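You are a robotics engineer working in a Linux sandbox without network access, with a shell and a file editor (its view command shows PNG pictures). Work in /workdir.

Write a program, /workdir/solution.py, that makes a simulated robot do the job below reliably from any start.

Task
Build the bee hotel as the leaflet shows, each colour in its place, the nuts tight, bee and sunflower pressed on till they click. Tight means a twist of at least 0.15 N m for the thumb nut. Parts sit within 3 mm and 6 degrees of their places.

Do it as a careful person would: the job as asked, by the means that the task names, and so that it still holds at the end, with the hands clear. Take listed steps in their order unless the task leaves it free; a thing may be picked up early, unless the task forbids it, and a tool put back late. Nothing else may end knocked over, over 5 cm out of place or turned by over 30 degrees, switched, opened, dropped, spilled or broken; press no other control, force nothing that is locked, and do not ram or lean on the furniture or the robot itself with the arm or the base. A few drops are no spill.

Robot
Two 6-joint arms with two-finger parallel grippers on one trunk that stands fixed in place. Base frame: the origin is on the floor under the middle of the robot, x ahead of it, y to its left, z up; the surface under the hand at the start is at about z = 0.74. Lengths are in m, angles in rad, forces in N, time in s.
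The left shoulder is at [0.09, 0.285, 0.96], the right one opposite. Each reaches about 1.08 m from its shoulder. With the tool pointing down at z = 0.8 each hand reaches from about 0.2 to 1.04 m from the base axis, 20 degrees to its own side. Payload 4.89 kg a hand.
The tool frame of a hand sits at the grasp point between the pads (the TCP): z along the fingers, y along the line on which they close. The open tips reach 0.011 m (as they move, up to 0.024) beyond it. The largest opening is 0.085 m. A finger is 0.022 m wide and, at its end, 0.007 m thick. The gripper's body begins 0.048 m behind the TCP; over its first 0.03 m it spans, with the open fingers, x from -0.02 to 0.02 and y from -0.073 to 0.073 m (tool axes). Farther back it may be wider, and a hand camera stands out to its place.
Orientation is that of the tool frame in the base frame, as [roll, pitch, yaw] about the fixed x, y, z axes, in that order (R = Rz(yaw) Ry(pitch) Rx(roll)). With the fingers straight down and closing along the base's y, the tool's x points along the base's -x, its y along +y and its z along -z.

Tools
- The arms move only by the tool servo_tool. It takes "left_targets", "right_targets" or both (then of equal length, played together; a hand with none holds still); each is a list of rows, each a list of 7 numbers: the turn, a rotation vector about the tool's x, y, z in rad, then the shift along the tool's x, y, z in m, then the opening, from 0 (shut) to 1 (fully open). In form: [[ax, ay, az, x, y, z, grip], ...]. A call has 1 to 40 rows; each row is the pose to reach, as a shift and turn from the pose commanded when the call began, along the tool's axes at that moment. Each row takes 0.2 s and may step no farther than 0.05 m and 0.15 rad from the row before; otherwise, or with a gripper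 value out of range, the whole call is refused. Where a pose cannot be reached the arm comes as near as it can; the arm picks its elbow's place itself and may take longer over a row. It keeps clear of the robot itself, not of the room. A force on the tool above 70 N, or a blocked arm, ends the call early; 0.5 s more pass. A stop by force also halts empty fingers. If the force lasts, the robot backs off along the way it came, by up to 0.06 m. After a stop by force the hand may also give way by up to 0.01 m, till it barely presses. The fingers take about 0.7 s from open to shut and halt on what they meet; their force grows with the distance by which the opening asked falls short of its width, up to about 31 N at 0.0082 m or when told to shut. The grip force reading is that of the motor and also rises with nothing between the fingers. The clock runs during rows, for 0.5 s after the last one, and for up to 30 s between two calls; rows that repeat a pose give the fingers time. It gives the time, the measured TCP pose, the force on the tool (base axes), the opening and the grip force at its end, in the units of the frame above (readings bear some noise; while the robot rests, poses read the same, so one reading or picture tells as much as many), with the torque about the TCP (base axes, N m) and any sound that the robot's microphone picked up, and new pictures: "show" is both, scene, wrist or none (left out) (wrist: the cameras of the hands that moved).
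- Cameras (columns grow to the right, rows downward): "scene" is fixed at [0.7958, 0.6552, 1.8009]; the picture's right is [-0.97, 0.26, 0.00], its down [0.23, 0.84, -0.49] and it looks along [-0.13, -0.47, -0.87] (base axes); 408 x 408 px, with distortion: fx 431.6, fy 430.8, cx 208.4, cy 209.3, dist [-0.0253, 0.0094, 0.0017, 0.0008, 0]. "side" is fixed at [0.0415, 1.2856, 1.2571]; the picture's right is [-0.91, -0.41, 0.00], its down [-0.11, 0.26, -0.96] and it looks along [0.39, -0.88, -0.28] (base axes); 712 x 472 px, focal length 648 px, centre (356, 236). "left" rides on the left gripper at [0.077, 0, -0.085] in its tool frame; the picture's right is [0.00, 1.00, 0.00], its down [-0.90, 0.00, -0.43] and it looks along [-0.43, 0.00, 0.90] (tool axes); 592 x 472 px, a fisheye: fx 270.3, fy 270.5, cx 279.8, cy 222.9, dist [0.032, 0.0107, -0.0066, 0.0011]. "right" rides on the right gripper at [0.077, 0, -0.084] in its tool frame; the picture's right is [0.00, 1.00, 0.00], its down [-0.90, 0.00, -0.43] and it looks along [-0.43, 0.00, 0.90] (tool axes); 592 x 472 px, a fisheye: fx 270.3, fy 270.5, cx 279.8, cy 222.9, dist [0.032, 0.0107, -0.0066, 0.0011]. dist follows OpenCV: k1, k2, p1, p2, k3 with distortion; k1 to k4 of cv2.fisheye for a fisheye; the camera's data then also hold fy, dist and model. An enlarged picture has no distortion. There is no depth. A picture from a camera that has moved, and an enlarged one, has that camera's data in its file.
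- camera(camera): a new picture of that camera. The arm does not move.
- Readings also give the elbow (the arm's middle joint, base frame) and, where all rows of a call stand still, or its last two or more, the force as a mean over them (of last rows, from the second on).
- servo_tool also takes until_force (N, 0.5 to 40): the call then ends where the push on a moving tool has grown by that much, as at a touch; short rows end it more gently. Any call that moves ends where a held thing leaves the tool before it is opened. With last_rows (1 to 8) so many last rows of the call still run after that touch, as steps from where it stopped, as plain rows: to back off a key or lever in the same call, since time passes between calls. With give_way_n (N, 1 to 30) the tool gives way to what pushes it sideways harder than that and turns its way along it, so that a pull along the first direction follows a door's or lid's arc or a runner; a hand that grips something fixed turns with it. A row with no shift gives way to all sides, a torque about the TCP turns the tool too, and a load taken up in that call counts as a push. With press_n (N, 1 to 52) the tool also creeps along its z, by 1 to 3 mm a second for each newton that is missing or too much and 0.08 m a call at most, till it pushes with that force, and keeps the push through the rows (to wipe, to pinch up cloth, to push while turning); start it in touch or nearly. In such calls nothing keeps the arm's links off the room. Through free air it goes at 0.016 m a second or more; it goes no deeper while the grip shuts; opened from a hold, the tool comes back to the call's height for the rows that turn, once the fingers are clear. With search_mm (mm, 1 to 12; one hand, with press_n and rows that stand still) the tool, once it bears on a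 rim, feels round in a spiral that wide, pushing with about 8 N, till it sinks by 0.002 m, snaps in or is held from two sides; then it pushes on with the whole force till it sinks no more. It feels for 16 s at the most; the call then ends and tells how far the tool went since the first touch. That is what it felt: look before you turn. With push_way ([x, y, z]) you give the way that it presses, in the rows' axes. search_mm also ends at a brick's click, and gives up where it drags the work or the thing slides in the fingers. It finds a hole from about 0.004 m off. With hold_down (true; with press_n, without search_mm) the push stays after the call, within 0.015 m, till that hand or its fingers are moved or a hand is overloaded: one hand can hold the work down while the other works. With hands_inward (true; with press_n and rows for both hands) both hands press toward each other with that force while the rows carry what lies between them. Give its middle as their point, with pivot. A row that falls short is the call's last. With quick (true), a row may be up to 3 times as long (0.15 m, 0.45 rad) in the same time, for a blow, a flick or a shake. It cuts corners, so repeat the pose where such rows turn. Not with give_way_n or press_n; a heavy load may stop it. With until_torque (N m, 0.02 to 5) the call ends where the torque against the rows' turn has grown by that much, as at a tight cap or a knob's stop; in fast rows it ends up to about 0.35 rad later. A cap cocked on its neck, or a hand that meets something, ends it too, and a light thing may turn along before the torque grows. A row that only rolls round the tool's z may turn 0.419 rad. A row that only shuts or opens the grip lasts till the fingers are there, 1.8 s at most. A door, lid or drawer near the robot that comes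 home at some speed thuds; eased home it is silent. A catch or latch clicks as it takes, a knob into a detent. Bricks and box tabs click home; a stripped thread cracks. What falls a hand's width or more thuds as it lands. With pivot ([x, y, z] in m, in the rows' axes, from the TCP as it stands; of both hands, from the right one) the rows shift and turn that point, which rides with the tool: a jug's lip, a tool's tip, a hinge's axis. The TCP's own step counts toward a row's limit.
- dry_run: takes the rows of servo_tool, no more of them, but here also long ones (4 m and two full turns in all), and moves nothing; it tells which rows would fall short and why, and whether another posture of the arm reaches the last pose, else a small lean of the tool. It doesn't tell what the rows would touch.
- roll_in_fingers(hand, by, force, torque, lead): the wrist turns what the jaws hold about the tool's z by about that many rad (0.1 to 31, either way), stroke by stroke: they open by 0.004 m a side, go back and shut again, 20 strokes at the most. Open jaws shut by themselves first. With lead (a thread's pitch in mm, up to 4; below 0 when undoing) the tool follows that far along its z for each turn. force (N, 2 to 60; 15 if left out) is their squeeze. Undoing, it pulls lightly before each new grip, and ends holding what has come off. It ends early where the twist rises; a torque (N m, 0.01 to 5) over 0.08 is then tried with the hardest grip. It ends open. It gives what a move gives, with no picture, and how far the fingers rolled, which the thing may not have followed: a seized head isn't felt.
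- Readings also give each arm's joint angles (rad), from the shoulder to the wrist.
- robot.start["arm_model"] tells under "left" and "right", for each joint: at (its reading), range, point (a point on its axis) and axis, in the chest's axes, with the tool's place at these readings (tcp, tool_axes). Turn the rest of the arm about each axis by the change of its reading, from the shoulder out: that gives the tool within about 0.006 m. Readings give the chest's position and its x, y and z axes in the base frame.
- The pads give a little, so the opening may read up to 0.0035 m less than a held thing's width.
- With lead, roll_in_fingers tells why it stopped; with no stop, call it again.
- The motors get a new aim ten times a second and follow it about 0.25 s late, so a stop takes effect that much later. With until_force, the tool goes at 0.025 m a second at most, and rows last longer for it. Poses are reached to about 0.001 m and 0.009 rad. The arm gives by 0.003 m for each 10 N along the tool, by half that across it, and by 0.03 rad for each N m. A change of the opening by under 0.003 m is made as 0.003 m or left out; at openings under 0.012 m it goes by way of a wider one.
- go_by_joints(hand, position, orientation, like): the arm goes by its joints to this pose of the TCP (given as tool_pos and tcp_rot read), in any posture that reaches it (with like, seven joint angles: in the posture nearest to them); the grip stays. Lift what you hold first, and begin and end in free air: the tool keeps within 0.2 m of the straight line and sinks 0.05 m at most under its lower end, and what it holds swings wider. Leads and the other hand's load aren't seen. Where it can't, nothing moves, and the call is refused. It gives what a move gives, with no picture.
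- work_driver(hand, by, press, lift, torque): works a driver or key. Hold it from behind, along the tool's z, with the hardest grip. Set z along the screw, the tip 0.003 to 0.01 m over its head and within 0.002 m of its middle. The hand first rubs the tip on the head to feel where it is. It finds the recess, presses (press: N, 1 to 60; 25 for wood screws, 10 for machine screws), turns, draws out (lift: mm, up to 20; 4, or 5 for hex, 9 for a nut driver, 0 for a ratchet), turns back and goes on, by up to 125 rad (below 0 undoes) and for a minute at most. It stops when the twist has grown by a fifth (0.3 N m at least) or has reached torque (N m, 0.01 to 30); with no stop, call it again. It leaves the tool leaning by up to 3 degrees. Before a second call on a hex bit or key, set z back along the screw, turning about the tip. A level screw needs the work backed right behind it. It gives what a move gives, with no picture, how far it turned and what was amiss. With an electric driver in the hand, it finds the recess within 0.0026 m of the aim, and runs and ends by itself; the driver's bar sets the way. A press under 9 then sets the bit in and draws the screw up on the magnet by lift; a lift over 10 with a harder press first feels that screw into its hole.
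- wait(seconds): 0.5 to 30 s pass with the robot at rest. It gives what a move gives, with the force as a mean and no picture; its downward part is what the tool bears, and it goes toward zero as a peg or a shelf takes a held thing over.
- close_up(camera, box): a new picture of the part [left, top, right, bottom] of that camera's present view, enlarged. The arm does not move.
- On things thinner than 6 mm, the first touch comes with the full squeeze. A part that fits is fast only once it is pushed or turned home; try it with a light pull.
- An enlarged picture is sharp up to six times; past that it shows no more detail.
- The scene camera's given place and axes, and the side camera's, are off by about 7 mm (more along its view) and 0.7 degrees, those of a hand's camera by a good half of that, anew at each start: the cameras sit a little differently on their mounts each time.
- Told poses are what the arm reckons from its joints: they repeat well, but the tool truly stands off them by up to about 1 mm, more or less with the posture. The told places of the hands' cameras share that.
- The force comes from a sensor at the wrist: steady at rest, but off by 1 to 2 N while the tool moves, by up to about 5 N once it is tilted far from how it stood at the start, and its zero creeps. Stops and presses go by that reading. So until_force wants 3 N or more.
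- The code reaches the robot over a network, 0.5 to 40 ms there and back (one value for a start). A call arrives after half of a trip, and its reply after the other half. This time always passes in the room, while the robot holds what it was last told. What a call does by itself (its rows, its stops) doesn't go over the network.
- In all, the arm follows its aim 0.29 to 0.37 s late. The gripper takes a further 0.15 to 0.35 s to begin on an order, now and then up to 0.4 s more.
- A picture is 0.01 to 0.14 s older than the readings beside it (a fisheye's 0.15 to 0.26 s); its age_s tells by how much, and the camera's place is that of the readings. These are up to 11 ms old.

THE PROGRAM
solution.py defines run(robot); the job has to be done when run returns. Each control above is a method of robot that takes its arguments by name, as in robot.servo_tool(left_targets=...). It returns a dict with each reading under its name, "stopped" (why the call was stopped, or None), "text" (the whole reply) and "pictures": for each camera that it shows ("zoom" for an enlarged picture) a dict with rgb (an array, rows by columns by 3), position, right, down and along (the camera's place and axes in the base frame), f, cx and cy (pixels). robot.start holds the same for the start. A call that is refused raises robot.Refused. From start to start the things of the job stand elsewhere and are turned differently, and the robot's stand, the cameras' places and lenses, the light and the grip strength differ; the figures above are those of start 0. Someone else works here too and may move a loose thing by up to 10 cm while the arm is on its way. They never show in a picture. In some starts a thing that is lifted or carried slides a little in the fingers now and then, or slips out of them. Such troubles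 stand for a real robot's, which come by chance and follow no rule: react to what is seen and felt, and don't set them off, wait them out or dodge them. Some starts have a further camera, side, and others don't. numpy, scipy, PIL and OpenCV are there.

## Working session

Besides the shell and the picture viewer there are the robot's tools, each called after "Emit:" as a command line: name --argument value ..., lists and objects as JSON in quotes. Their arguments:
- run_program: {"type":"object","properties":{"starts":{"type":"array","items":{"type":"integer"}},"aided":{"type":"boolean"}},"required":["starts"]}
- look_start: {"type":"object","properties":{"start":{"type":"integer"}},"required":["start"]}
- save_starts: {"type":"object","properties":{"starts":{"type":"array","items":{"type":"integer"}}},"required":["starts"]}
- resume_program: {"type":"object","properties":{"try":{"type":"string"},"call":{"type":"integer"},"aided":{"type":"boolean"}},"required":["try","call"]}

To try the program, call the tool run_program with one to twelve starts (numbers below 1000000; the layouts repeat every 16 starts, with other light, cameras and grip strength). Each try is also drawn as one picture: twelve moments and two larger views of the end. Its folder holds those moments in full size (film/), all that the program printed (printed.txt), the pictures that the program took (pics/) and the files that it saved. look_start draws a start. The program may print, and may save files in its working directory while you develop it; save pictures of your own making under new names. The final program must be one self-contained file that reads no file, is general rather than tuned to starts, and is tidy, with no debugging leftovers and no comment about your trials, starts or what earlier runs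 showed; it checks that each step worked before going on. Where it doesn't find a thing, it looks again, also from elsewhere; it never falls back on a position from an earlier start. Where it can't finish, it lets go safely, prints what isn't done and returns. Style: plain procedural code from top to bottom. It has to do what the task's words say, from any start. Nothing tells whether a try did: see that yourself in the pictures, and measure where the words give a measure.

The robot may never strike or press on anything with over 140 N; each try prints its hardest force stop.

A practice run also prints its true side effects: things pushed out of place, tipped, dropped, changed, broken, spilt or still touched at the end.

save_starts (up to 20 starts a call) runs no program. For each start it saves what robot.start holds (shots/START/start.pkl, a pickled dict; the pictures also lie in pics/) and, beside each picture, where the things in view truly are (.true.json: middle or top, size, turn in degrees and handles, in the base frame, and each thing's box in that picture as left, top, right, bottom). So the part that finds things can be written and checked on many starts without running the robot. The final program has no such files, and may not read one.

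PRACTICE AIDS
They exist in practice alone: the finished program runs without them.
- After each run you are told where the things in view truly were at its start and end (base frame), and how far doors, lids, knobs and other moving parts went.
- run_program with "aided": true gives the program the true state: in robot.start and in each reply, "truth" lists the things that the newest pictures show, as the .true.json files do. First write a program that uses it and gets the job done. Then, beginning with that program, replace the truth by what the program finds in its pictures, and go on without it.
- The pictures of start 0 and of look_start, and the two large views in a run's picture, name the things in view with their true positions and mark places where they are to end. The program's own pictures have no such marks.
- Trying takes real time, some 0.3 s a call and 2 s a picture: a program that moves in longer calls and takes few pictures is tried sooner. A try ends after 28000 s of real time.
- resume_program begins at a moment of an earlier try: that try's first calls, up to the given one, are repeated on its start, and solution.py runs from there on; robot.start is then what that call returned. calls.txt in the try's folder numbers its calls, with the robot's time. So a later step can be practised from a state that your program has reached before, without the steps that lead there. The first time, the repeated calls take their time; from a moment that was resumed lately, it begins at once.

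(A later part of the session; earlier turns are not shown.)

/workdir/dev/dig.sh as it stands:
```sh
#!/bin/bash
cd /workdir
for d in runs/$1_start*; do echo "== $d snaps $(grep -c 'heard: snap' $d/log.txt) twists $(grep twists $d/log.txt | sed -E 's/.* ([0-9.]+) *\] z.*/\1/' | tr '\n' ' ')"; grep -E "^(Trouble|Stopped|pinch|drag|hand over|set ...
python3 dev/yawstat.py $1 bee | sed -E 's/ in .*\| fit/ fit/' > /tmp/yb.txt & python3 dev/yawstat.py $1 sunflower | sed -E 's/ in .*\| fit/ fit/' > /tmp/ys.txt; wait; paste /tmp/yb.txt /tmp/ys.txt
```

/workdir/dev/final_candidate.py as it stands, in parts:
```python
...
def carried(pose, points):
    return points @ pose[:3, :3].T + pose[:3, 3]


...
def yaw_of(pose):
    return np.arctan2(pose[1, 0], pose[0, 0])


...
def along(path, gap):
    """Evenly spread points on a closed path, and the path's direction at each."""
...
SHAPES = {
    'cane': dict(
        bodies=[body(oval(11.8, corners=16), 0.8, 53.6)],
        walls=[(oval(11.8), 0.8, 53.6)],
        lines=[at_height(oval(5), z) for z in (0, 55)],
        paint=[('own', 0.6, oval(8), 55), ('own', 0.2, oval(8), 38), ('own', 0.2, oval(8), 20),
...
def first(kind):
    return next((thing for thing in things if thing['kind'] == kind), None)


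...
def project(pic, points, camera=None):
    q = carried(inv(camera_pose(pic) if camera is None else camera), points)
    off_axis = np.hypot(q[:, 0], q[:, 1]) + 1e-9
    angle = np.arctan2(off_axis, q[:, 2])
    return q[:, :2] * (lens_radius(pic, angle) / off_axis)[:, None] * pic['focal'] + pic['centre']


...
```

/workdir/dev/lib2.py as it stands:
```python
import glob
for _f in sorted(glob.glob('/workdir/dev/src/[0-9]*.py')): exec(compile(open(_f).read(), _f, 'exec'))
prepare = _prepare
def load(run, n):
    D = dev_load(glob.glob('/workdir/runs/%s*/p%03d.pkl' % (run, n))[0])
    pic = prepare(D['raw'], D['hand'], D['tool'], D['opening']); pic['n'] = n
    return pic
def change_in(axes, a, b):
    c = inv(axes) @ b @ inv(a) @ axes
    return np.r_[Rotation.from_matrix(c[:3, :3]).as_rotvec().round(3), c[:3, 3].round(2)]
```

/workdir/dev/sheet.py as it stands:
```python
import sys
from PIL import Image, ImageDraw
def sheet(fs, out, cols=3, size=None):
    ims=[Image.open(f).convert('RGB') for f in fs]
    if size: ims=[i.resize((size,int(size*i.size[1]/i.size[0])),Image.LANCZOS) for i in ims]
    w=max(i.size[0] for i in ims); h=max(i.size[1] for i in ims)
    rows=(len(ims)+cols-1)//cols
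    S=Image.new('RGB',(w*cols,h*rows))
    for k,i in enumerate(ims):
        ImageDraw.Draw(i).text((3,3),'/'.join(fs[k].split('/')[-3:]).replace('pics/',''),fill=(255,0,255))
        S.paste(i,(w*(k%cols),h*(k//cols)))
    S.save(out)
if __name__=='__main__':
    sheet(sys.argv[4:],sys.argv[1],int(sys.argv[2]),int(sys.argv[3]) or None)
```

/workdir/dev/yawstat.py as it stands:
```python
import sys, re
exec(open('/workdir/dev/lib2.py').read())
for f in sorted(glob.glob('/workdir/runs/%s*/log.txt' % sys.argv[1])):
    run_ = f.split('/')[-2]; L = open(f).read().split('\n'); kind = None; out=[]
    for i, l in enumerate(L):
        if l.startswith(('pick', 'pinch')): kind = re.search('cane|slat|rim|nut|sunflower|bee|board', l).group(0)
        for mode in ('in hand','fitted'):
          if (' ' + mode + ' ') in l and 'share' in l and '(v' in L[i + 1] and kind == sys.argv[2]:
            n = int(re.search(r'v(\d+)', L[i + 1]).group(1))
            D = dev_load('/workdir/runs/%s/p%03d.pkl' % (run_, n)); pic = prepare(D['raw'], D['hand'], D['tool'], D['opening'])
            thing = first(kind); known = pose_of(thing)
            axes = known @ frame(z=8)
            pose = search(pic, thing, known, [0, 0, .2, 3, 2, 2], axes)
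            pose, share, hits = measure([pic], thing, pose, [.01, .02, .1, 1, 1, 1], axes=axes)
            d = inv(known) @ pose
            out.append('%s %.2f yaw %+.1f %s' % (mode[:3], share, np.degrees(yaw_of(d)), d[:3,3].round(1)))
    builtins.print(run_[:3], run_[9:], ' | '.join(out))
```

Emit:
run_program --starts '[101,102,103,104,105,106,107,108]'

```text
start 101: the program ran to its end; ended at 1203 s after 541 calls; force stops 0; side effects: none; picture: runs/037_start101/film.png
truly, at the start (base frame, m): hexagon back board middle [0.779, -0.143, 0.785], turned -4.0 degrees; brown bamboo cane middle [0.777, 0.418, 0.767], turned 108.0 degrees; beige bamboo cane middle [0.618, 0.204, 0.767], turned -45.0 degrees; green bamboo cane middle [0.607, -0.042, 0.767], turned 104.0 degrees; beige bamboo cane middle [0.542, 0.066, 0.767], turned 50.0 degrees; green bamboo cane middle [0.732, 0.29, 0.767], turned -80.0 degrees; beige bamboo cane middle [0.497, 0.255, 0.767], turned -3.0 degrees; green bamboo cane middle [0.809, 0.166, 0.767], turned 19.0 degrees; yellow wall slat middle [0.621, 0.097, 0.781], turned -114.0 degrees; yellow wall slat middle [0.659, 0.08, 0.781], turned -114.0 degrees; yellow wall slat middle [0.697, 0.062, 0.781], turned -114.0 degrees; white wall slat middle [0.604, -0.358, 0.781], turned -69.0 degrees; white wall slat middle [0.643, -0.343, 0.781], turned -69.0 degrees; white wall slat middle [0.682, -0.327, 0.781], turned -69.0 degrees; hexagon rim middle [0.644, -0.601, 0.747], turned 156.0 degrees; thumb nut middle [0.644, -0.132, 0.747], turned -157.0 degrees
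truly, at the end (base frame, m): hexagon back board middle [0.779, -0.143, 0.785], turned -5.0 degrees; brown bamboo cane middle [0.777, -0.155, 0.783], turned 59.0 degrees; beige bamboo cane middle [0.761, -0.18, 0.783], turned -65.0 degrees; green bamboo cane middle [0.794, -0.132, 0.783], turned -11.0 degrees; beige bamboo cane middle [0.765, -0.129, 0.783], turned 1.0 degrees; green bamboo cane middle [0.749, -0.153, 0.783], turned -75.0 degrees; beige bamboo cane middle [0.806, -0.157, 0.783], turned -52.0 degrees; green bamboo cane middle [0.79, -0.181, 0.783], turned 86.0 degrees; yellow wall slat middle [0.843, -0.161, 0.779], turned 85.0 degrees; yellow wall slat middle [0.749, -0.097, 0.779], turned -155.0 degrees; yellow wall slat middle [0.74, -0.21, 0.779], turned -34.0 degrees; white wall slat middle [0.814, -0.102, 0.779], turned 146.0 degrees; white wall slat middle [0.712, -0.15, 0.779], turned -95.0 degrees; white wall slat middle [0.806, -0.215, 0.779], turned 26.0 degrees; hexagon rim middle [0.778, -0.155, 0.819], turned -5.0 degrees; thumb nut middle [0.722, -0.182, 0.828], turned -162.0 degrees

start 102: the program ran to its end; ended at 1292 s after 564 calls; force stops 0; side effects: none; picture: runs/037_start102/film.png
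truly, at the start (base frame, m): hexagon back board middle [0.733, -0.133, 0.785], turned -88.0 degrees; brown bamboo cane middle [0.933, 0.114, 0.767], turned -89.0 degrees; beige bamboo cane middle [0.738, 0.402, 0.767], turned -152.0 degrees; green bamboo cane middle [0.568, 0.251, 0.767], turned -5.0 degrees; beige bamboo cane middle [0.84, 0.117, 0.767], turned 14.0 degrees; green bamboo cane middle [0.536, -0.008, 0.767], turned -124.0 degrees; beige bamboo cane middle [0.734, 0.265, 0.767], turned 36.0 degrees; green bamboo cane middle [0.609, 0.052, 0.767], turned -36.0 degrees; yellow wall slat middle [0.667, 0.096, 0.781], turned -93.0 degrees; yellow wall slat middle [0.709, 0.093, 0.781], turned -93.0 degrees; yellow wall slat middle [0.751, 0.091, 0.781], turned -93.0 degrees; white wall slat middle [0.629, -0.366, 0.781], turned -88.0 degrees; white wall slat middle [0.671, -0.364, 0.781], turned -88.0 degrees; white wall slat middle [0.713, -0.363, 0.781], turned -88.0 degrees; hexagon rim middle [0.586, -0.575, 0.747], turned -36.0 degrees; thumb nut middle [0.492, 0.123, 0.747], turned -100.0 degrees
truly, at the end (base frame, m): hexagon back board middle [0.736, -0.134, 0.785], turned -89.0 degrees; brown bamboo cane middle [0.723, -0.134, 0.783], turned -132.0 degrees; beige bamboo cane middle [0.748, -0.119, 0.783], turned 44.0 degrees; green bamboo cane middle [0.722, -0.105, 0.783], turned -92.0 degrees; beige bamboo cane middle [0.697, -0.121, 0.783], turned -63.0 degrees; green bamboo cane middle [0.749, -0.149, 0.783], turned -39.0 degrees; beige bamboo cane middle [0.724, -0.164, 0.783], turned 127.0 degrees; green bamboo cane middle [0.698, -0.149, 0.783], turned -5.0 degrees; yellow wall slat middle [0.725, -0.2, 0.779], turned 2.0 degrees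; yellow wall slat middle [0.778, -0.1, 0.779], turned 122.0 degrees; yellow wall slat middle [0.665, -0.104, 0.779], turned -118.0 degrees; white wall slat middle [0.78, -0.165, 0.779], turned 61.0 degrees; white wall slat middle [0.721, -0.069, 0.779], turned -179.0 degrees; white wall slat middle [0.667, -0.169, 0.779], turned -58.0 degrees; hexagon rim middle [0.723, -0.135, 0.819], turned -88.0 degrees; thumb nut middle [0.784, -0.133, 0.828], turned -61.0 degrees

start 103: the program ran to its end; ended at 1274 s after 545 calls; force stops 0; side effects: none; picture: runs/037_start103/film.png
truly, at the start (base frame, m): hexagon back board middle [0.831, -0.141, 0.785], turned -90.0 degrees; brown bamboo cane middle [0.598, -0.057, 0.767], turned 79.0 degrees; beige bamboo cane middle [0.748, 0.143, 0.767], turned 174.0 degrees; green bamboo cane middle [0.596, -0.001, 0.767], turned -168.0 degrees; beige bamboo cane middle [0.872, 0.15, 0.767], turned 82.0 degrees; green bamboo cane middle [0.879, 0.051, 0.767], turned -121.0 degrees; beige bamboo cane middle [0.655, 0.287, 0.767], turned 119.0 degrees; green bamboo cane middle [0.596, 0.275, 0.767], turned 53.0 degrees; yellow wall slat middle [0.736, 0.019, 0.781], turned -77.0 degrees; yellow wall slat middle [0.777, 0.028, 0.781], turned -77.0 degrees; yellow wall slat middle [0.818, 0.038, 0.781], turned -77.0 degrees; white wall slat middle [0.827, -0.345, 0.781], turned -82.0 degrees; white wall slat middle [0.868, -0.339, 0.781], turned -82.0 degrees; white wall slat middle [0.91, -0.333, 0.781], turned -82.0 degrees; hexagon rim middle [0.707, -0.52, 0.747], turned 79.0 degrees; thumb nut middle [0.918, 0.101, 0.747], turned 175.0 degrees
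truly, at the end (base frame, m): hexagon back board middle [0.833, -0.146, 0.785], turned -91.0 degrees; brown bamboo cane middle [0.819, -0.146, 0.783], turned -12.0 degrees; beige bamboo cane middle [0.845, -0.132, 0.783], turned 113.0 degrees; green bamboo cane middle [0.82, -0.117, 0.783], turned 101.0 degrees; beige bamboo cane middle [0.795, -0.131, 0.783], turned 35.0 degrees; green bamboo cane middle [0.794, -0.161, 0.783], turned -117.0 degrees; beige bamboo cane middle [0.82, -0.175, 0.783], turned 163.0 degrees; green bamboo cane middle [0.844, -0.161, 0.783], turned 100.0 degrees; yellow wall slat middle [0.819, -0.212, 0.779], turned -1.0 degrees; yellow wall slat middle [0.877, -0.115, 0.779], turned 119.0 degrees; yellow wall slat middle [0.764, -0.113, 0.779], turned -121.0 degrees; white wall slat middle [0.876, -0.18, 0.779], turned 59.0 degrees; white wall slat middle [0.82, -0.081, 0.779], turned 179.0 degrees; white wall slat middle [0.763, -0.178, 0.779], turned -61.0 degrees; hexagon rim middle [0.82, -0.146, 0.819], turned -91.0 degrees; thumb nut middle [0.788, -0.199, 0.828], turned 143.0 degrees

start 104: the program ran to its end; ended at 1216 s after 554 calls; force stops 0; side effects: none; picture: runs/037_start104/film.png
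truly, at the start (base frame, m): hexagon back board middle [0.782, -0.069, 0.785], turned -93.0 degrees; brown bamboo cane middle [0.818, 0.228, 0.767], turned 136.0 degrees; beige bamboo cane middle [0.986, 0.187, 0.767], turned 103.0 degrees; green bamboo cane middle [0.786, 0.408, 0.767], turned -122.0 degrees; beige bamboo cane middle [0.735, 0.506, 0.767], turned 73.0 degrees; green bamboo cane middle [0.767, 0.333, 0.767], turned -144.0 degrees; beige bamboo cane middle [0.572, 0.252, 0.767], turned -16.0 degrees; green bamboo cane middle [0.77, 0.253, 0.767], turned 69.0 degrees; yellow wall slat middle [0.674, 0.168, 0.781], turned -93.0 degrees; yellow wall slat middle [0.716, 0.165, 0.781], turned -93.0 degrees; yellow wall slat middle [0.758, 0.163, 0.781], turned -93.0 degrees; white wall slat middle [0.569, -0.226, 0.781], turned -92.0 degrees; white wall slat middle [0.611, -0.227, 0.781], turned -92.0 degrees; white wall slat middle [0.653, -0.228, 0.781], turned -92.0 degrees; hexagon rim middle [0.616, -0.423, 0.747], turned -59.0 degrees; thumb nut middle [0.536, 0.087, 0.747], turned -79.0 degrees
truly, at the end (base frame, m): hexagon back board middle [0.788, -0.074, 0.785], turned -92.0 degrees; brown bamboo cane middle [0.774, -0.074, 0.783], turned 144.0 degrees; beige bamboo cane middle [0.75, -0.058, 0.783], turned 99.0 degrees; green bamboo cane middle [0.749, -0.087, 0.783], turned -113.0 degrees; beige bamboo cane middle [0.8, -0.059, 0.783], turned -80.0 degrees; green bamboo cane middle [0.8, -0.088, 0.783], turned -78.0 degrees; beige bamboo cane middle [0.774, -0.103, 0.783], turned 26.0 degrees; green bamboo cane middle [0.776, -0.044, 0.783], turned -78.0 degrees; yellow wall slat middle [0.773, -0.139, 0.779], turned -2.0 degrees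; yellow wall slat middle [0.832, -0.042, 0.779], turned 118.0 degrees; yellow wall slat middle [0.72, -0.038, 0.779], turned -122.0 degrees; white wall slat middle [0.831, -0.107, 0.779], turned 58.0 degrees; white wall slat middle [0.777, -0.008, 0.779], turned 178.0 degrees; white wall slat middle [0.717, -0.104, 0.779], turned -62.0 degrees; hexagon rim middle [0.775, -0.073, 0.819], turned -91.0 degrees; thumb nut middle [0.746, -0.019, 0.828], turned -148.0 degrees

start 105: the program ran to its end; ended at 2304 s after 1100 calls; force stops 0; side effects: none; picture: runs/037_start105/film.png
truly, at the start (base frame, m): hexagon back board middle [0.725, -0.151, 0.785], turned 115.0 degrees; brown bamboo cane middle [0.454, 0.02, 0.767], turned 77.0 degrees; beige bamboo cane middle [0.726, 0.371, 0.767], turned 167.0 degrees; green bamboo cane middle [0.517, 0.185, 0.767], turned -157.0 degrees; beige bamboo cane middle [0.969, 0.187, 0.767], turned -165.0 degrees; green bamboo cane middle [0.424, 0.231, 0.767], turned 158.0 degrees; beige bamboo cane middle [0.775, 0.396, 0.767], turned -152.0 degrees; green bamboo cane middle [0.53, 0.123, 0.767], turned -119.0 degrees; yellow wall slat middle [0.602, 0.065, 0.781], turned -76.0 degrees; yellow wall slat middle [0.642, 0.075, 0.781], turned -76.0 degrees; yellow wall slat middle [0.683, 0.086, 0.781], turned -76.0 degrees; white wall slat middle [0.577, -0.342, 0.781], turned -97.0 degrees; white wall slat middle [0.618, -0.347, 0.781], turned -97.0 degrees; white wall slat middle [0.66, -0.352, 0.781], turned -97.0 degrees; hexagon rim middle [0.624, -0.54, 0.747], turned -123.0 degrees; thumb nut middle [0.536, -0.162, 0.747], turned 149.0 degrees
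truly, at the end (base frame, m): hexagon back board middle [0.724, -0.151, 0.785], turned 116.0 degrees; brown bamboo cane middle [0.736, -0.145, 0.783], turned 72.0 degrees; beige bamboo cane middle [0.723, -0.119, 0.783], turned 74.0 degrees; green bamboo cane middle [0.749, -0.172, 0.783], turned -174.0 degrees; beige bamboo cane middle [0.765, -0.148, 0.783], turned -151.0 degrees; green bamboo cane middle [0.707, -0.143, 0.783], turned 98.0 degrees; beige bamboo cane middle [0.72, -0.17, 0.783], turned -111.0 degrees; green bamboo cane middle [0.752, -0.121, 0.783], turned 166.0 degrees; yellow wall slat middle [0.707, -0.087, 0.779], turned -155.0 degrees; yellow wall slat middle [0.699, -0.2, 0.779], turned -34.0 degrees; yellow wall slat middle [0.801, -0.15, 0.779], turned 86.0 degrees; white wall slat middle [0.671, -0.141, 0.779], turned -94.0 degrees; white wall slat middle [0.765, -0.204, 0.779], turned 26.0 degrees; white wall slat middle [0.773, -0.091, 0.779], turned 146.0 degrees; hexagon rim middle [0.736, -0.145, 0.819], turned 116.0 degrees; thumb nut middle [0.681, -0.172, 0.828], turned 139.0 degrees

start 106: the program ran to its end; ended at 1248 s after 558 calls; force stops 0; side effects: none; picture: runs/037_start106/film.png
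truly, at the start (base frame, m): hexagon back board middle [0.751, -0.045, 0.785], turned -90.0 degrees; brown bamboo cane middle [0.85, 0.327, 0.767], turned 92.0 degrees; beige bamboo cane middle [0.732, 0.152, 0.767], turned 3.0 degrees; green bamboo cane middle [0.694, 0.309, 0.767], turned 45.0 degrees; beige bamboo cane middle [0.78, 0.36, 0.767], turned -81.0 degrees; green bamboo cane middle [0.792, 0.158, 0.767], turned -179.0 degrees; beige bamboo cane middle [0.833, 0.148, 0.767], turned 83.0 degrees; green bamboo cane middle [0.839, 0.442, 0.767], turned 167.0 degrees; yellow wall slat middle [0.562, 0.143, 0.781], turned -82.0 degrees; yellow wall slat middle [0.603, 0.148, 0.781], turned -82.0 degrees; yellow wall slat middle [0.645, 0.154, 0.781], turned -82.0 degrees; white wall slat middle [0.667, -0.223, 0.781], turned -107.0 degrees; white wall slat middle [0.707, -0.235, 0.781], turned -107.0 degrees; white wall slat middle [0.747, -0.247, 0.781], turned -107.0 degrees; hexagon rim middle [0.74, -0.449, 0.747], turned -86.0 degrees; thumb nut middle [0.896, -0.077, 0.747], turned -146.0 degrees
truly, at the end (base frame, m): hexagon back board middle [0.749, -0.051, 0.785], turned -90.0 degrees; brown bamboo cane middle [0.736, -0.051, 0.783], turned 92.0 degrees; beige bamboo cane middle [0.736, -0.081, 0.783], turned 93.0 degrees; green bamboo cane middle [0.761, -0.066, 0.783], turned 111.0 degrees; beige bamboo cane middle [0.762, -0.036, 0.783], turned 130.0 degrees; green bamboo cane middle [0.736, -0.022, 0.783], turned 119.0 degrees; beige bamboo cane middle [0.711, -0.036, 0.783], turned 68.0 degrees; green bamboo cane middle [0.711, -0.065, 0.783], turned -160.0 degrees; yellow wall slat middle [0.736, -0.117, 0.779], turned 0.0 degrees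; yellow wall slat middle [0.793, -0.019, 0.779], turned 120.0 degrees; yellow wall slat middle [0.68, -0.018, 0.779], turned -120.0 degrees; white wall slat middle [0.793, -0.084, 0.779], turned 60.0 degrees; white wall slat middle [0.737, 0.014, 0.779], turned 180.0 degrees; white wall slat middle [0.68, -0.084, 0.779], turned -60.0 degrees; hexagon rim middle [0.737, -0.052, 0.819], turned -90.0 degrees; thumb nut middle [0.706, 0.002, 0.828], turned 167.0 degrees

start 107: the program ran to its end; ended at 1334 s after 579 calls; force stops 0; side effects: none; picture: runs/037_start107/film.png
truly, at the start (base frame, m): hexagon back board middle [0.734, -0.152, 0.785], turned 75.0 degrees; brown bamboo cane middle [0.687, 0.011, 0.767], turned 9.0 degrees; beige bamboo cane middle [0.831, 0.285, 0.767], turned 86.0 degrees; green bamboo cane middle [0.955, 0.062, 0.767], turned 29.0 degrees; beige bamboo cane middle [0.752, 0.275, 0.767], turned -94.0 degrees; green bamboo cane middle [1.05, 0.102, 0.767], turned -149.0 degrees; beige bamboo cane middle [0.57, 0.125, 0.767], turned -129.0 degrees; green bamboo cane middle [0.609, 0.228, 0.767], turned -15.0 degrees; yellow wall slat middle [0.759, 0.068, 0.781], turned -89.0 degrees; yellow wall slat middle [0.801, 0.069, 0.781], turned -89.0 degrees; yellow wall slat middle [0.843, 0.07, 0.781], turned -89.0 degrees; white wall slat middle [0.74, -0.329, 0.781], turned -90.0 degrees; white wall slat middle [0.782, -0.329, 0.781], turned -90.0 degrees; white wall slat middle [0.824, -0.329, 0.781], turned -90.0 degrees; hexagon rim middle [0.928, -0.527, 0.747], turned -26.0 degrees; thumb nut middle [0.892, -0.316, 0.747], turned 179.0 degrees
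truly, at the end (base frame, m): hexagon back board middle [0.735, -0.151, 0.785], turned 75.0 degrees; brown bamboo cane middle [0.747, -0.154, 0.783], turned -36.0 degrees; beige bamboo cane middle [0.768, -0.175, 0.783], turned 40.0 degrees; green bamboo cane middle [0.74, -0.182, 0.783], turned 62.0 degrees; beige bamboo cane middle [0.719, -0.162, 0.783], turned -80.0 degrees; green bamboo cane middle [0.776, -0.147, 0.783], turned 103.0 degrees; beige bamboo cane middle [0.756, -0.126, 0.783], turned 96.0 degrees; green bamboo cane middle [0.728, -0.134, 0.783], turned -112.0 degrees; yellow wall slat middle [0.765, -0.091, 0.779], turned 165.0 degrees; yellow wall slat middle [0.684, -0.17, 0.779], turned -75.0 degrees; yellow wall slat middle [0.794, -0.201, 0.779], turned 45.0 degrees; white wall slat middle [0.702, -0.108, 0.779], turned -135.0 degrees; white wall slat middle [0.731, -0.218, 0.779], turned -16.0 degrees; white wall slat middle [0.811, -0.138, 0.779], turned 105.0 degrees; hexagon rim middle [0.749, -0.155, 0.819], turned 74.0 degrees; thumb nut middle [0.689, -0.138, 0.828], turned 130.0 degrees

start 108: the program ran to its end; ended at 1427 s after 627 calls; force stops 0; side effects: none; picture: runs/037_start108/film.png
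truly, at the start (base frame, m): hexagon back board middle [0.746, -0.093, 0.785], turned -15.0 degrees; brown bamboo cane middle [0.885, 0.055, 0.767], turned 81.0 degrees; beige bamboo cane middle [0.701, 0.298, 0.767], turned -173.0 degrees; green bamboo cane middle [0.485, 0.005, 0.767], turned 87.0 degrees; beige bamboo cane middle [0.755, 0.272, 0.767], turned -114.0 degrees; green bamboo cane middle [0.571, 0.165, 0.767], turned 41.0 degrees; beige bamboo cane middle [0.66, 0.252, 0.767], turned -34.0 degrees; green bamboo cane middle [0.655, 0.335, 0.767], turned -53.0 degrees; yellow wall slat middle [0.739, 0.155, 0.781], turned -101.0 degrees; yellow wall slat middle [0.781, 0.147, 0.781], turned -101.0 degrees; yellow wall slat middle [0.822, 0.138, 0.781], turned -101.0 degrees; white wall slat middle [0.647, -0.304, 0.781], turned -103.0 degrees; white wall slat middle [0.688, -0.313, 0.781], turned -103.0 degrees; white wall slat middle [0.729, -0.323, 0.781], turned -103.0 degrees; hexagon rim middle [0.831, -0.564, 0.747], turned -177.0 degrees; thumb nut middle [0.908, 0.251, 0.747], turned -167.0 degrees
truly, at the end (base frame, m): hexagon back board middle [0.746, -0.091, 0.785], turned -15.0 degrees; brown bamboo cane middle [0.742, -0.103, 0.783], turned 62.0 degrees; beige bamboo cane middle [0.734, -0.076, 0.783], turned 142.0 degrees; green bamboo cane middle [0.762, -0.083, 0.783], turned -13.0 degrees; beige bamboo cane middle [0.722, -0.125, 0.783], turned -9.0 degrees; green bamboo cane middle [0.714, -0.096, 0.783], turned -13.0 degrees; beige bamboo cane middle [0.77, -0.111, 0.783], turned -89.0 degrees; green bamboo cane middle [0.749, -0.132, 0.783], turned 8.0 degrees; yellow wall slat middle [0.805, -0.12, 0.779], turned 75.0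 degrees; yellow wall slat middle [0.725, -0.041, 0.779], turned -165.0 degrees; yellow wall slat middle [0.696, -0.15, 0.779], turned -44.0 degrees; white wall slat middle [0.788, -0.057, 0.779], turned 135.0 degrees; white wall slat middle [0.679, -0.088, 0.779], turned -104.0 degrees; white wall slat middle [0.76, -0.167, 0.779], turned 15.0 degrees; hexagon rim middle [0.742, -0.103, 0.819], turned -14.0 degrees; thumb nut middle [0.786, -0.147, 0.828], turned -165.0 degrees
```

```bash
cd /workdir; dev/dig.sh 037 2>&1 | cut -c1-220 | uniq -c | cut -c5- | head -90
```

```text
  1 == runs/037_start101 snaps 2 twists 0.31 0.26 0.26 
  1 Trouble: the white slat does not go in.
  1 The bee hotel is built.
  1 == runs/037_start102 snaps 2 twists 0.32 0.25 0.33 
  1 Trouble: the rim is not where it was.
  1   examine rim share 0.89 hits 1459 middle [ 636.2 -522.6    7.7] lean 0.00 (x112 call 301)
  1 The bee hotel is built.
  1 == runs/037_start103 snaps 2 twists 0.36 0.26 0.27 
  1 set down nut [613. 175. 739.]
  1 set down nut [613. 150. 739.]
  1 The bee hotel is built.
  1 == runs/037_start104 snaps 2 twists 0.25 0.24 0.28 
  1 The bee hotel is built.
  1 == runs/037_start105 snaps 1 twists 0.34 0.27 0.33 
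  1 Trouble: the right hand was held up on its way: stopped in row 5 (right hand): the held thing left the tool; 
  8 Trouble: no bee is to be seen.
  1   examine bee share 0.49 hits 143 middle [762.4 -98.5  85.1] lean 1.03 (x245 call 770)
  1   examine bee share 0.49 hits 19 middle [ 734.  -113.1   51.7] lean 1.26 (x251 call 783)
  3 Trouble: no bee is to be seen.
  1   examine bee share 0.47 hits 108 middle [761.7 -95.4  80.8] lean 0.24 (x293 call 878)
  3 Trouble: no bee is to be seen.
  1   examine bee share 0.00 hits 0 middle [ 765.9 -184.    10.8] lean 0.28 (x335 call 973)
  3 Trouble: no bee is to be seen.
  1   examine bee share 0.42 hits 137 middle [ 739.4 -104.3   89.4] lean 0.59 (x377 call 1067)
  2 Trouble: no bee is to be seen.
  1 Stopped, as no bee is to be seen. Not done: bee
  1 == runs/037_start106 snaps 2 twists 0.28 0.29 0.24 
  2 set down nut [ 538. -150.  739.]
  1 The bee hotel is built.
  1 == runs/037_start107 snaps 2 twists 0.3 0.24 0.27 
  1 set down green cane [627. 125. 738.]
  1 set down nut [628. 150. 739.]
  1 set down nut [628. 125. 739.]
  1 The bee hotel is built.
  1 == runs/037_start108 snaps 2 twists 0.23 0.24 0.23 
  1 Trouble: the left hand was held up on its way: stopped in row 8 (left hand): the held thing left the tool; 
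  1   examine yellow slat share 0.96 hits 431 middle [811.3 113.5  50.8] lean 0.00 (x091 call 242)
  1 Trouble: the nut is not where it was.
  1   examine nut share 0.98 hits 343 middle [445.9 308.3   7.1] lean 0.02 (x136 call 367)
  1 set down nut [603. 175. 739.]
  1 The bee hotel is built.
  1 037 101 fit 0.87 yaw -0.5 [-0.1  0.1  0.2]	037 101 fit 0.97 yaw +0.5 [-0.8 -0.1  0.2]
  1 037 102 fit 0.81 yaw +0.5 [ 0.5  0.1 -0.5]	037 102 fit 0.97 yaw +0.1 [-0.6  0.2  0.4]
  1 037 103 fit 0.88 yaw -0.1 [0.7 0.1 0.2]	037 103 fit 0.99 yaw -0.7 [-0.6  0.3  0.3]
  1 037 104 fit 0.73 yaw +0.7 [-0.  -0.  -0.9]	037 104 fit 0.98 yaw -0.2 [-0.7  0.   0.1]
  1 037 105 	037 105 fit 0.95 yaw -0.2 [-0.7  0.1  0. ]
  1 037 106 fit 0.91 yaw +1.7 [ 0.2  0.3 -0.6]	037 106 fit 0.97 yaw -0.1 [ 0.1 -0.2 -0.4]
  1 037 107 fit 0.92 yaw -0.3 [ 0.1 -0.7  0.1]	037 107 fit 0.98 yaw -0.0 [ 0.1 -0.2 -0.2]
  1 037 108 fit 0.87 yaw -0.6 [-0.5  0.3 -0.5]	037 108 fit 0.95 yaw +0.1 [-0.9 -0.2 -0.4]
```

```bash
cd /workdir; awk '/^pick bee/{f=1} f' runs/037_start105/log.txt | grep -vE "find (yellow|white)|state at|\(v" | head -24 | cut -c1-200; python3 dev/sheet.py /tmp/s.png 1 1600 runs/037_start105/x245.jpg 2>/dev/null; python3 - <<'EOF'
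import cv2, numpy as np
ims = [cv2.imread('/workdir/runs/037_start105/x%d.jpg' % n) for n in (245, 377)]
w = max(i.shape[1] for i in ims)
cv2.imwrite('/tmp/s.png', np.vstack([np.pad(i, ((0,0),(0,w-i.shape[1]),(0,0))) for i in ims]))
EOF
```

```text
pick bee right 0.0 4.6 True [ 742. -346.]
  shares [0.95 0.95 0.54]  locate bee score 0.97 share 0.95 hits 76 [-0.27  0.29  0.13] -2.4
  shares [0.89 0.88 0.54]  locate bee score 0.86 share 0.89 hits 71 [-0.12  0.14 -0.02] 0.2
  shut 18.7 30.8 [0.6 0.4 2.2] [ 0.19 -0.03  0.15]
    [call 507] stopped: stopped in row 5 (right hand): the held thing left the tool; the commanded pose is now the measured one
Trouble: the right hand was held up on its way: stopped in row 5 (right hand): the held thing left the tool; the commanded pose is now the measured one.
  find board 0.42 [ 735. -143.] 116.0
Trouble: no bee is to be seen.
  find board 0.47 [ 737. -145.] 116.0
Trouble: no bee is to be seen.
  find board 0.42 [ 735. -147.] 116.0
Trouble: no bee is to be seen.
  find board 0.46 [ 737. -145.] 116.0
Trouble: no bee is to be seen.
  find board 0.44 [ 735. -147.] 116.0
Trouble: no bee is to be seen.
  find board 0.45 [ 737. -145.] 116.0
Trouble: no bee is to be seen.
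  find board 0.44 [ 735. -147.] 116.0
Trouble: no bee is to be seen.
  find board 0.47 [ 737. -145.] 116.0
Trouble: no bee is to be seen.
  find board 0.42 [ 735. -147.] 116.0
  stray bee [731. -62. 792.] 0.05
```

View /tmp/s.png

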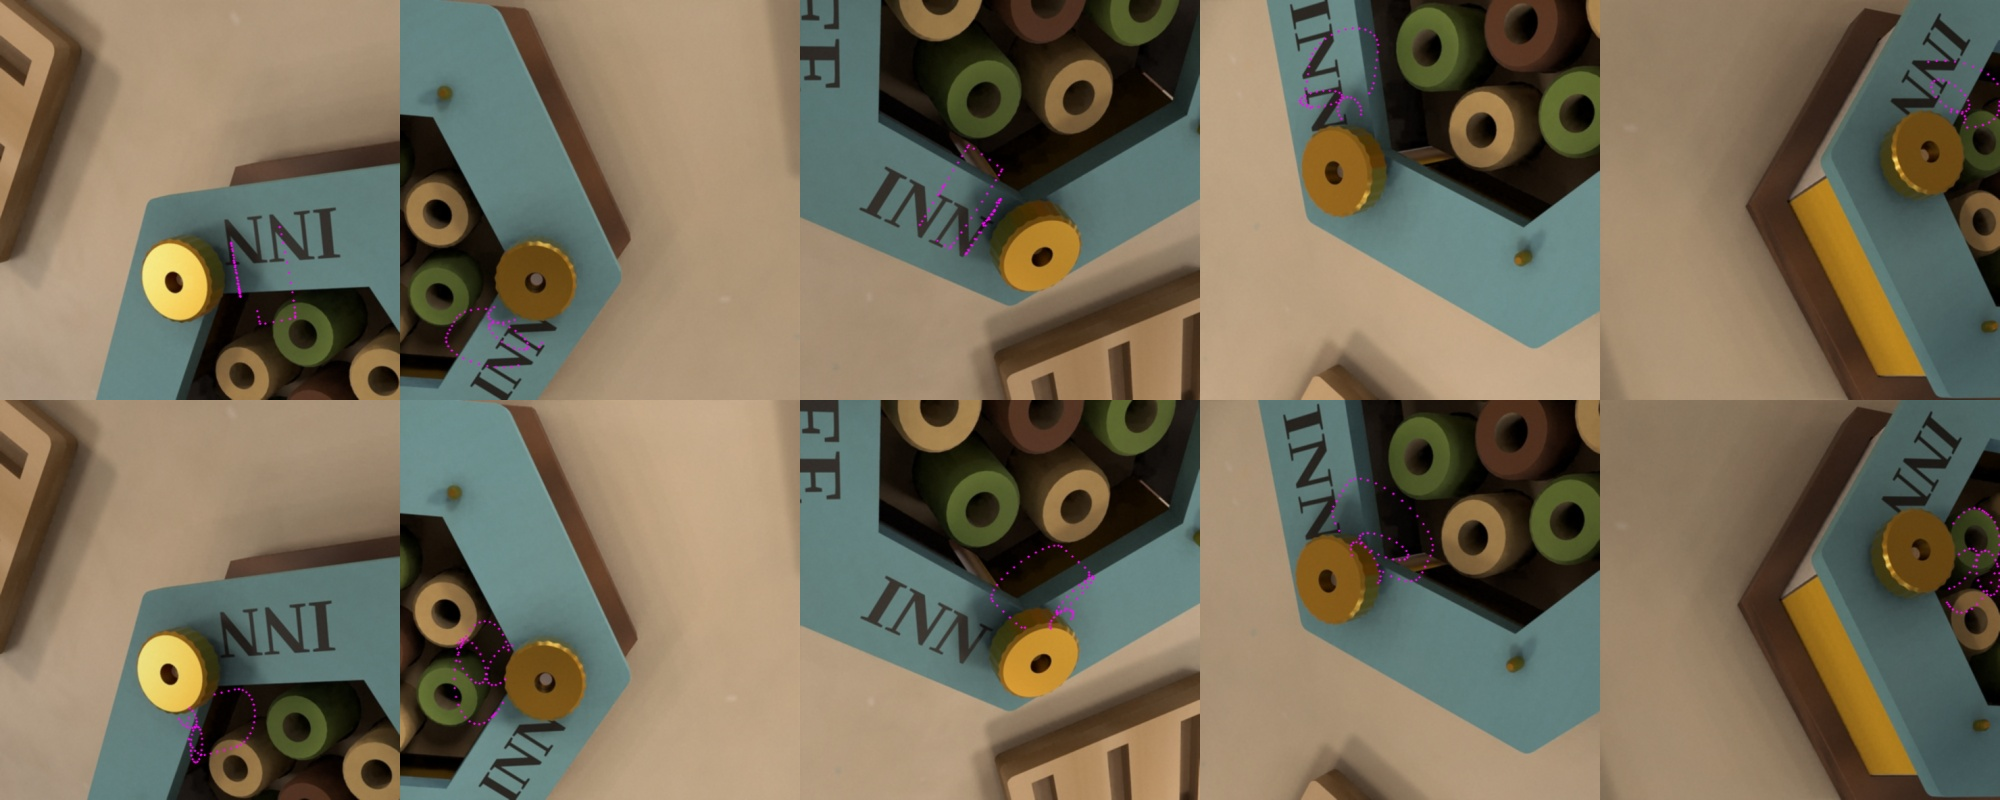

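```bash
cd /workdir/dev; grep -n "pick bee" -A5 ../runs/037_start105/log.txt | grep "(v"; cat > /tmp/q.py <<'EOF'
import sys
exec(open('/workdir/dev/lib2.py').read())
P = builtins.print
n0 = int(sys.argv[1])
pics = [load('037_start105', n) for n in range(n0, n0 + 12)]
P([(p['n'], p['tool'][:2,3].round()) for p in pics])
spot = np.array([[740., -300, 745]])
ims = []
for p in sorted(pics, key=lambda p: norm(p['tool'][:2,3] + [-60, 0] - spot[0,:2]))[:6]:
    u = project(p, spot)[0].round().astype(int)
    im = np.ascontiguousarray(p['rgb'][..., ::-1].astype(np.uint8))
    M = np.float32([[2.2, 0, 230 - 2.2*u[0]], [0, 2.2, 230 - 2.2*u[1]]])
    ims.append(cv2.warpAffine(im, M, (460, 460), flags=cv2.INTER_CUBIC))
cv2.imwrite('/tmp/q.png', np.vstack([np.hstack(ims[:3]), np.hstack(ims[3:])]))
EOF
n=$(grep "pick bee" -A5 ../runs/037_start105/log.txt | grep "(v" | tail -1 | sed -E 's/.*\(v([0-9]+).*/\1/'); python3 /tmp/q.py $((10#$n+1))
```

```text
381-      (v130 call 501)
383-      (v131 call 503)
[(132, array([473.,  56.])), (133, array([644.,  55.])), (134, array([804.,  54.])), (135, array([804., 336.])), (136, array([644., 335.])), (137, array([474., 336.])), (138, array([ 474., -204.])), (139, array([ 644., -205.])), (140, array([ 803., -205.])), (141, array([ 806., -485.])), (142, array([ 644., -484.])), (143, array([ 474., -484.]))]
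```

View /tmp/q.png

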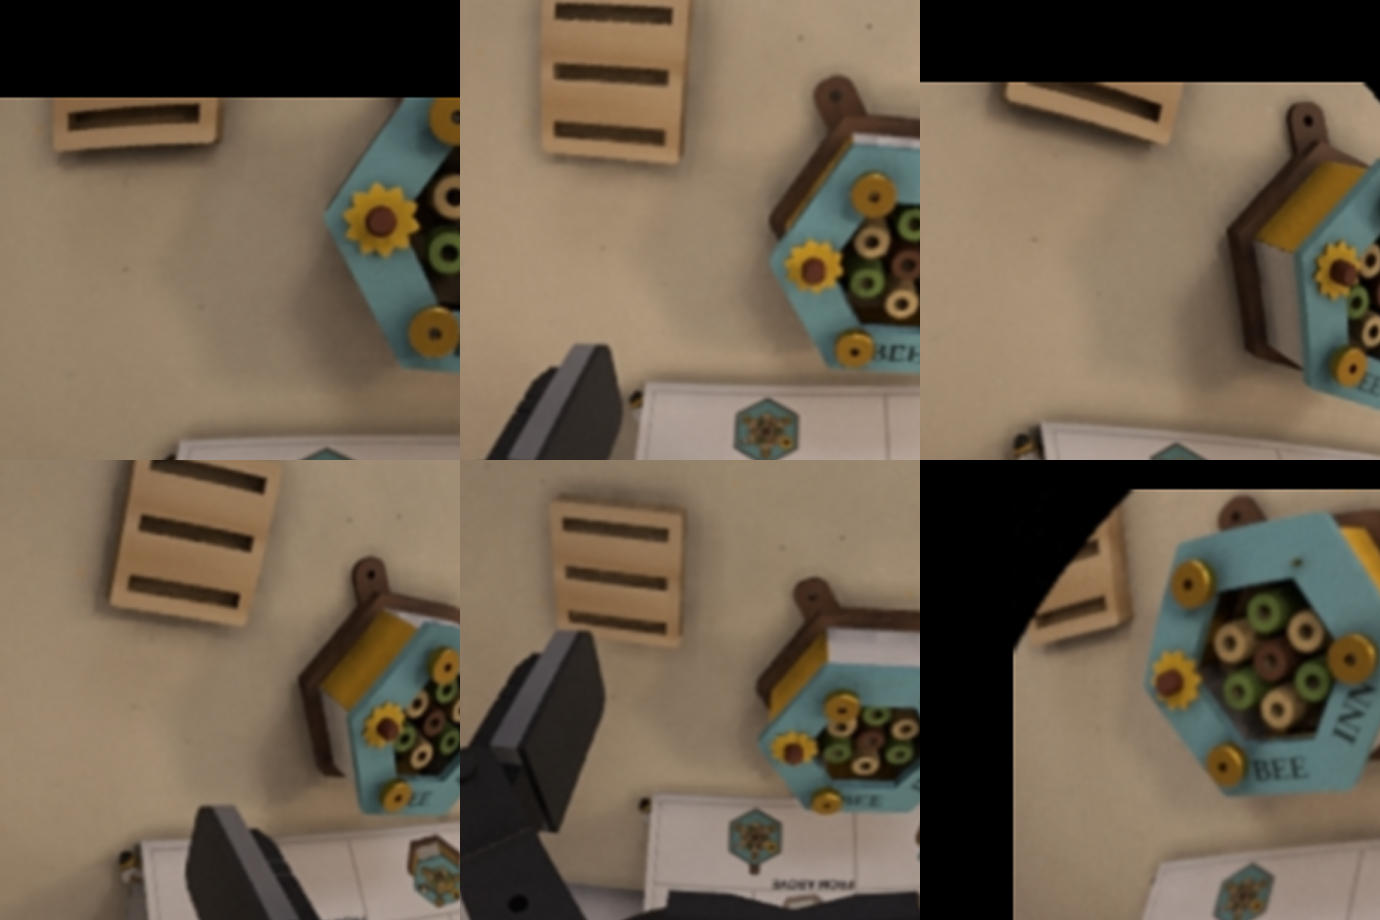

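```bash
cd /workdir/dev; cat > /tmp/q.py <<'EOF'
import sys
exec(open('/workdir/dev/lib2.py').read())
P = builtins.print
pics = [load('037_start105', n) for n in range(132, 144)]
lf = first('leaflet'); P(lf['pose'][:3, 3], np.degrees(yaw_of(lf['pose'])))
ims = []
for p in [pics[k] for k in (2, 8, 9, 10)]:
    im = np.ascontiguousarray(p['rgb'][..., ::-1].astype(np.uint8)); im = cv2.resize(im, None, fx=2, fy=2, interpolation=cv2.INTER_CUBIC)
    pts = carried(lf['pose'], SHAPES['leaflet']['bodies'][0]['points'])
    cv2.polylines(im, [cv2.convexHull((2*project(p, pts)).round().astype(np.int32))], True, (0, 0, 255), 1)
    face = np.array([[z * 0.577, y, z] for z, y in ((14, -196), (248, -196), (248, 196), (14, 196))])
    cv2.polylines(im, [(2*project(p, carried(lf['pose'], along(face, 10)[0]))).round().astype(np.int32)], True, (0, 255, 0), 1)
    ims.append(cv2.resize(im[200:], None, fx=.7, fy=.7, interpolation=cv2.INTER_AREA))
cv2.imwrite('/tmp/q.png', np.vstack([np.hstack(ims[:2]), np.hstack(ims[2:])]))
EOF
python3 /tmp/q.py; grep -n "^COLOURS" -A16 src/20_vision.py
```

```text
[ 890. -145.  740.] 0.0
4:COLOURS = {
5-    'table': ((-0.9, 0.6), (-0.05, 0.05), (-0.06, 0.06)),
6-    'green': ((-1.6, 0.6), (-1.0, -0.07), (-2.0, -0.14)),
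7-    'teal': ((-1.2, 0.6), (-2.0, -0.17), (0.02, 1.0)),
8-    'beige': ((-0.75, 0.6), (0.0, 0.21), (-0.42, -0.14)),
9-    'wood': ((-0.8, 0.6), (0.035, 0.2), (-0.32, -0.05)),
10-    'brown': ((-2.0, -0.5), (0.11, 1.0), (-0.42, 0.1)),
11-    'yellow': ((-1.3, 0.9), (0.02, 0.6), (-3.0, -0.45)),
12-    'white': ((-0.7, 0.9), (-0.13, 0.04), (0.05, 0.3)),
13-    'glare': ((0.2, 3.0), (-0.35, 0.1), (-0.6, 0.03)),
14-    'black': ((-5.0, -0.75), (-0.4, 0.13), (-0.3, 0.5)),
15-}
16-SOFTNESS = (0.25, 0.05, 0.06)
17-
18-camera_error = {hand: np.eye(4) for hand in HANDS}    # true camera pose in the frame of the told one
19-table_tint = {}                                       # the table's hue as each camera sees it
20-table_height = {hand: 740.0 for hand in HANDS}        # as each arm reckons it
```

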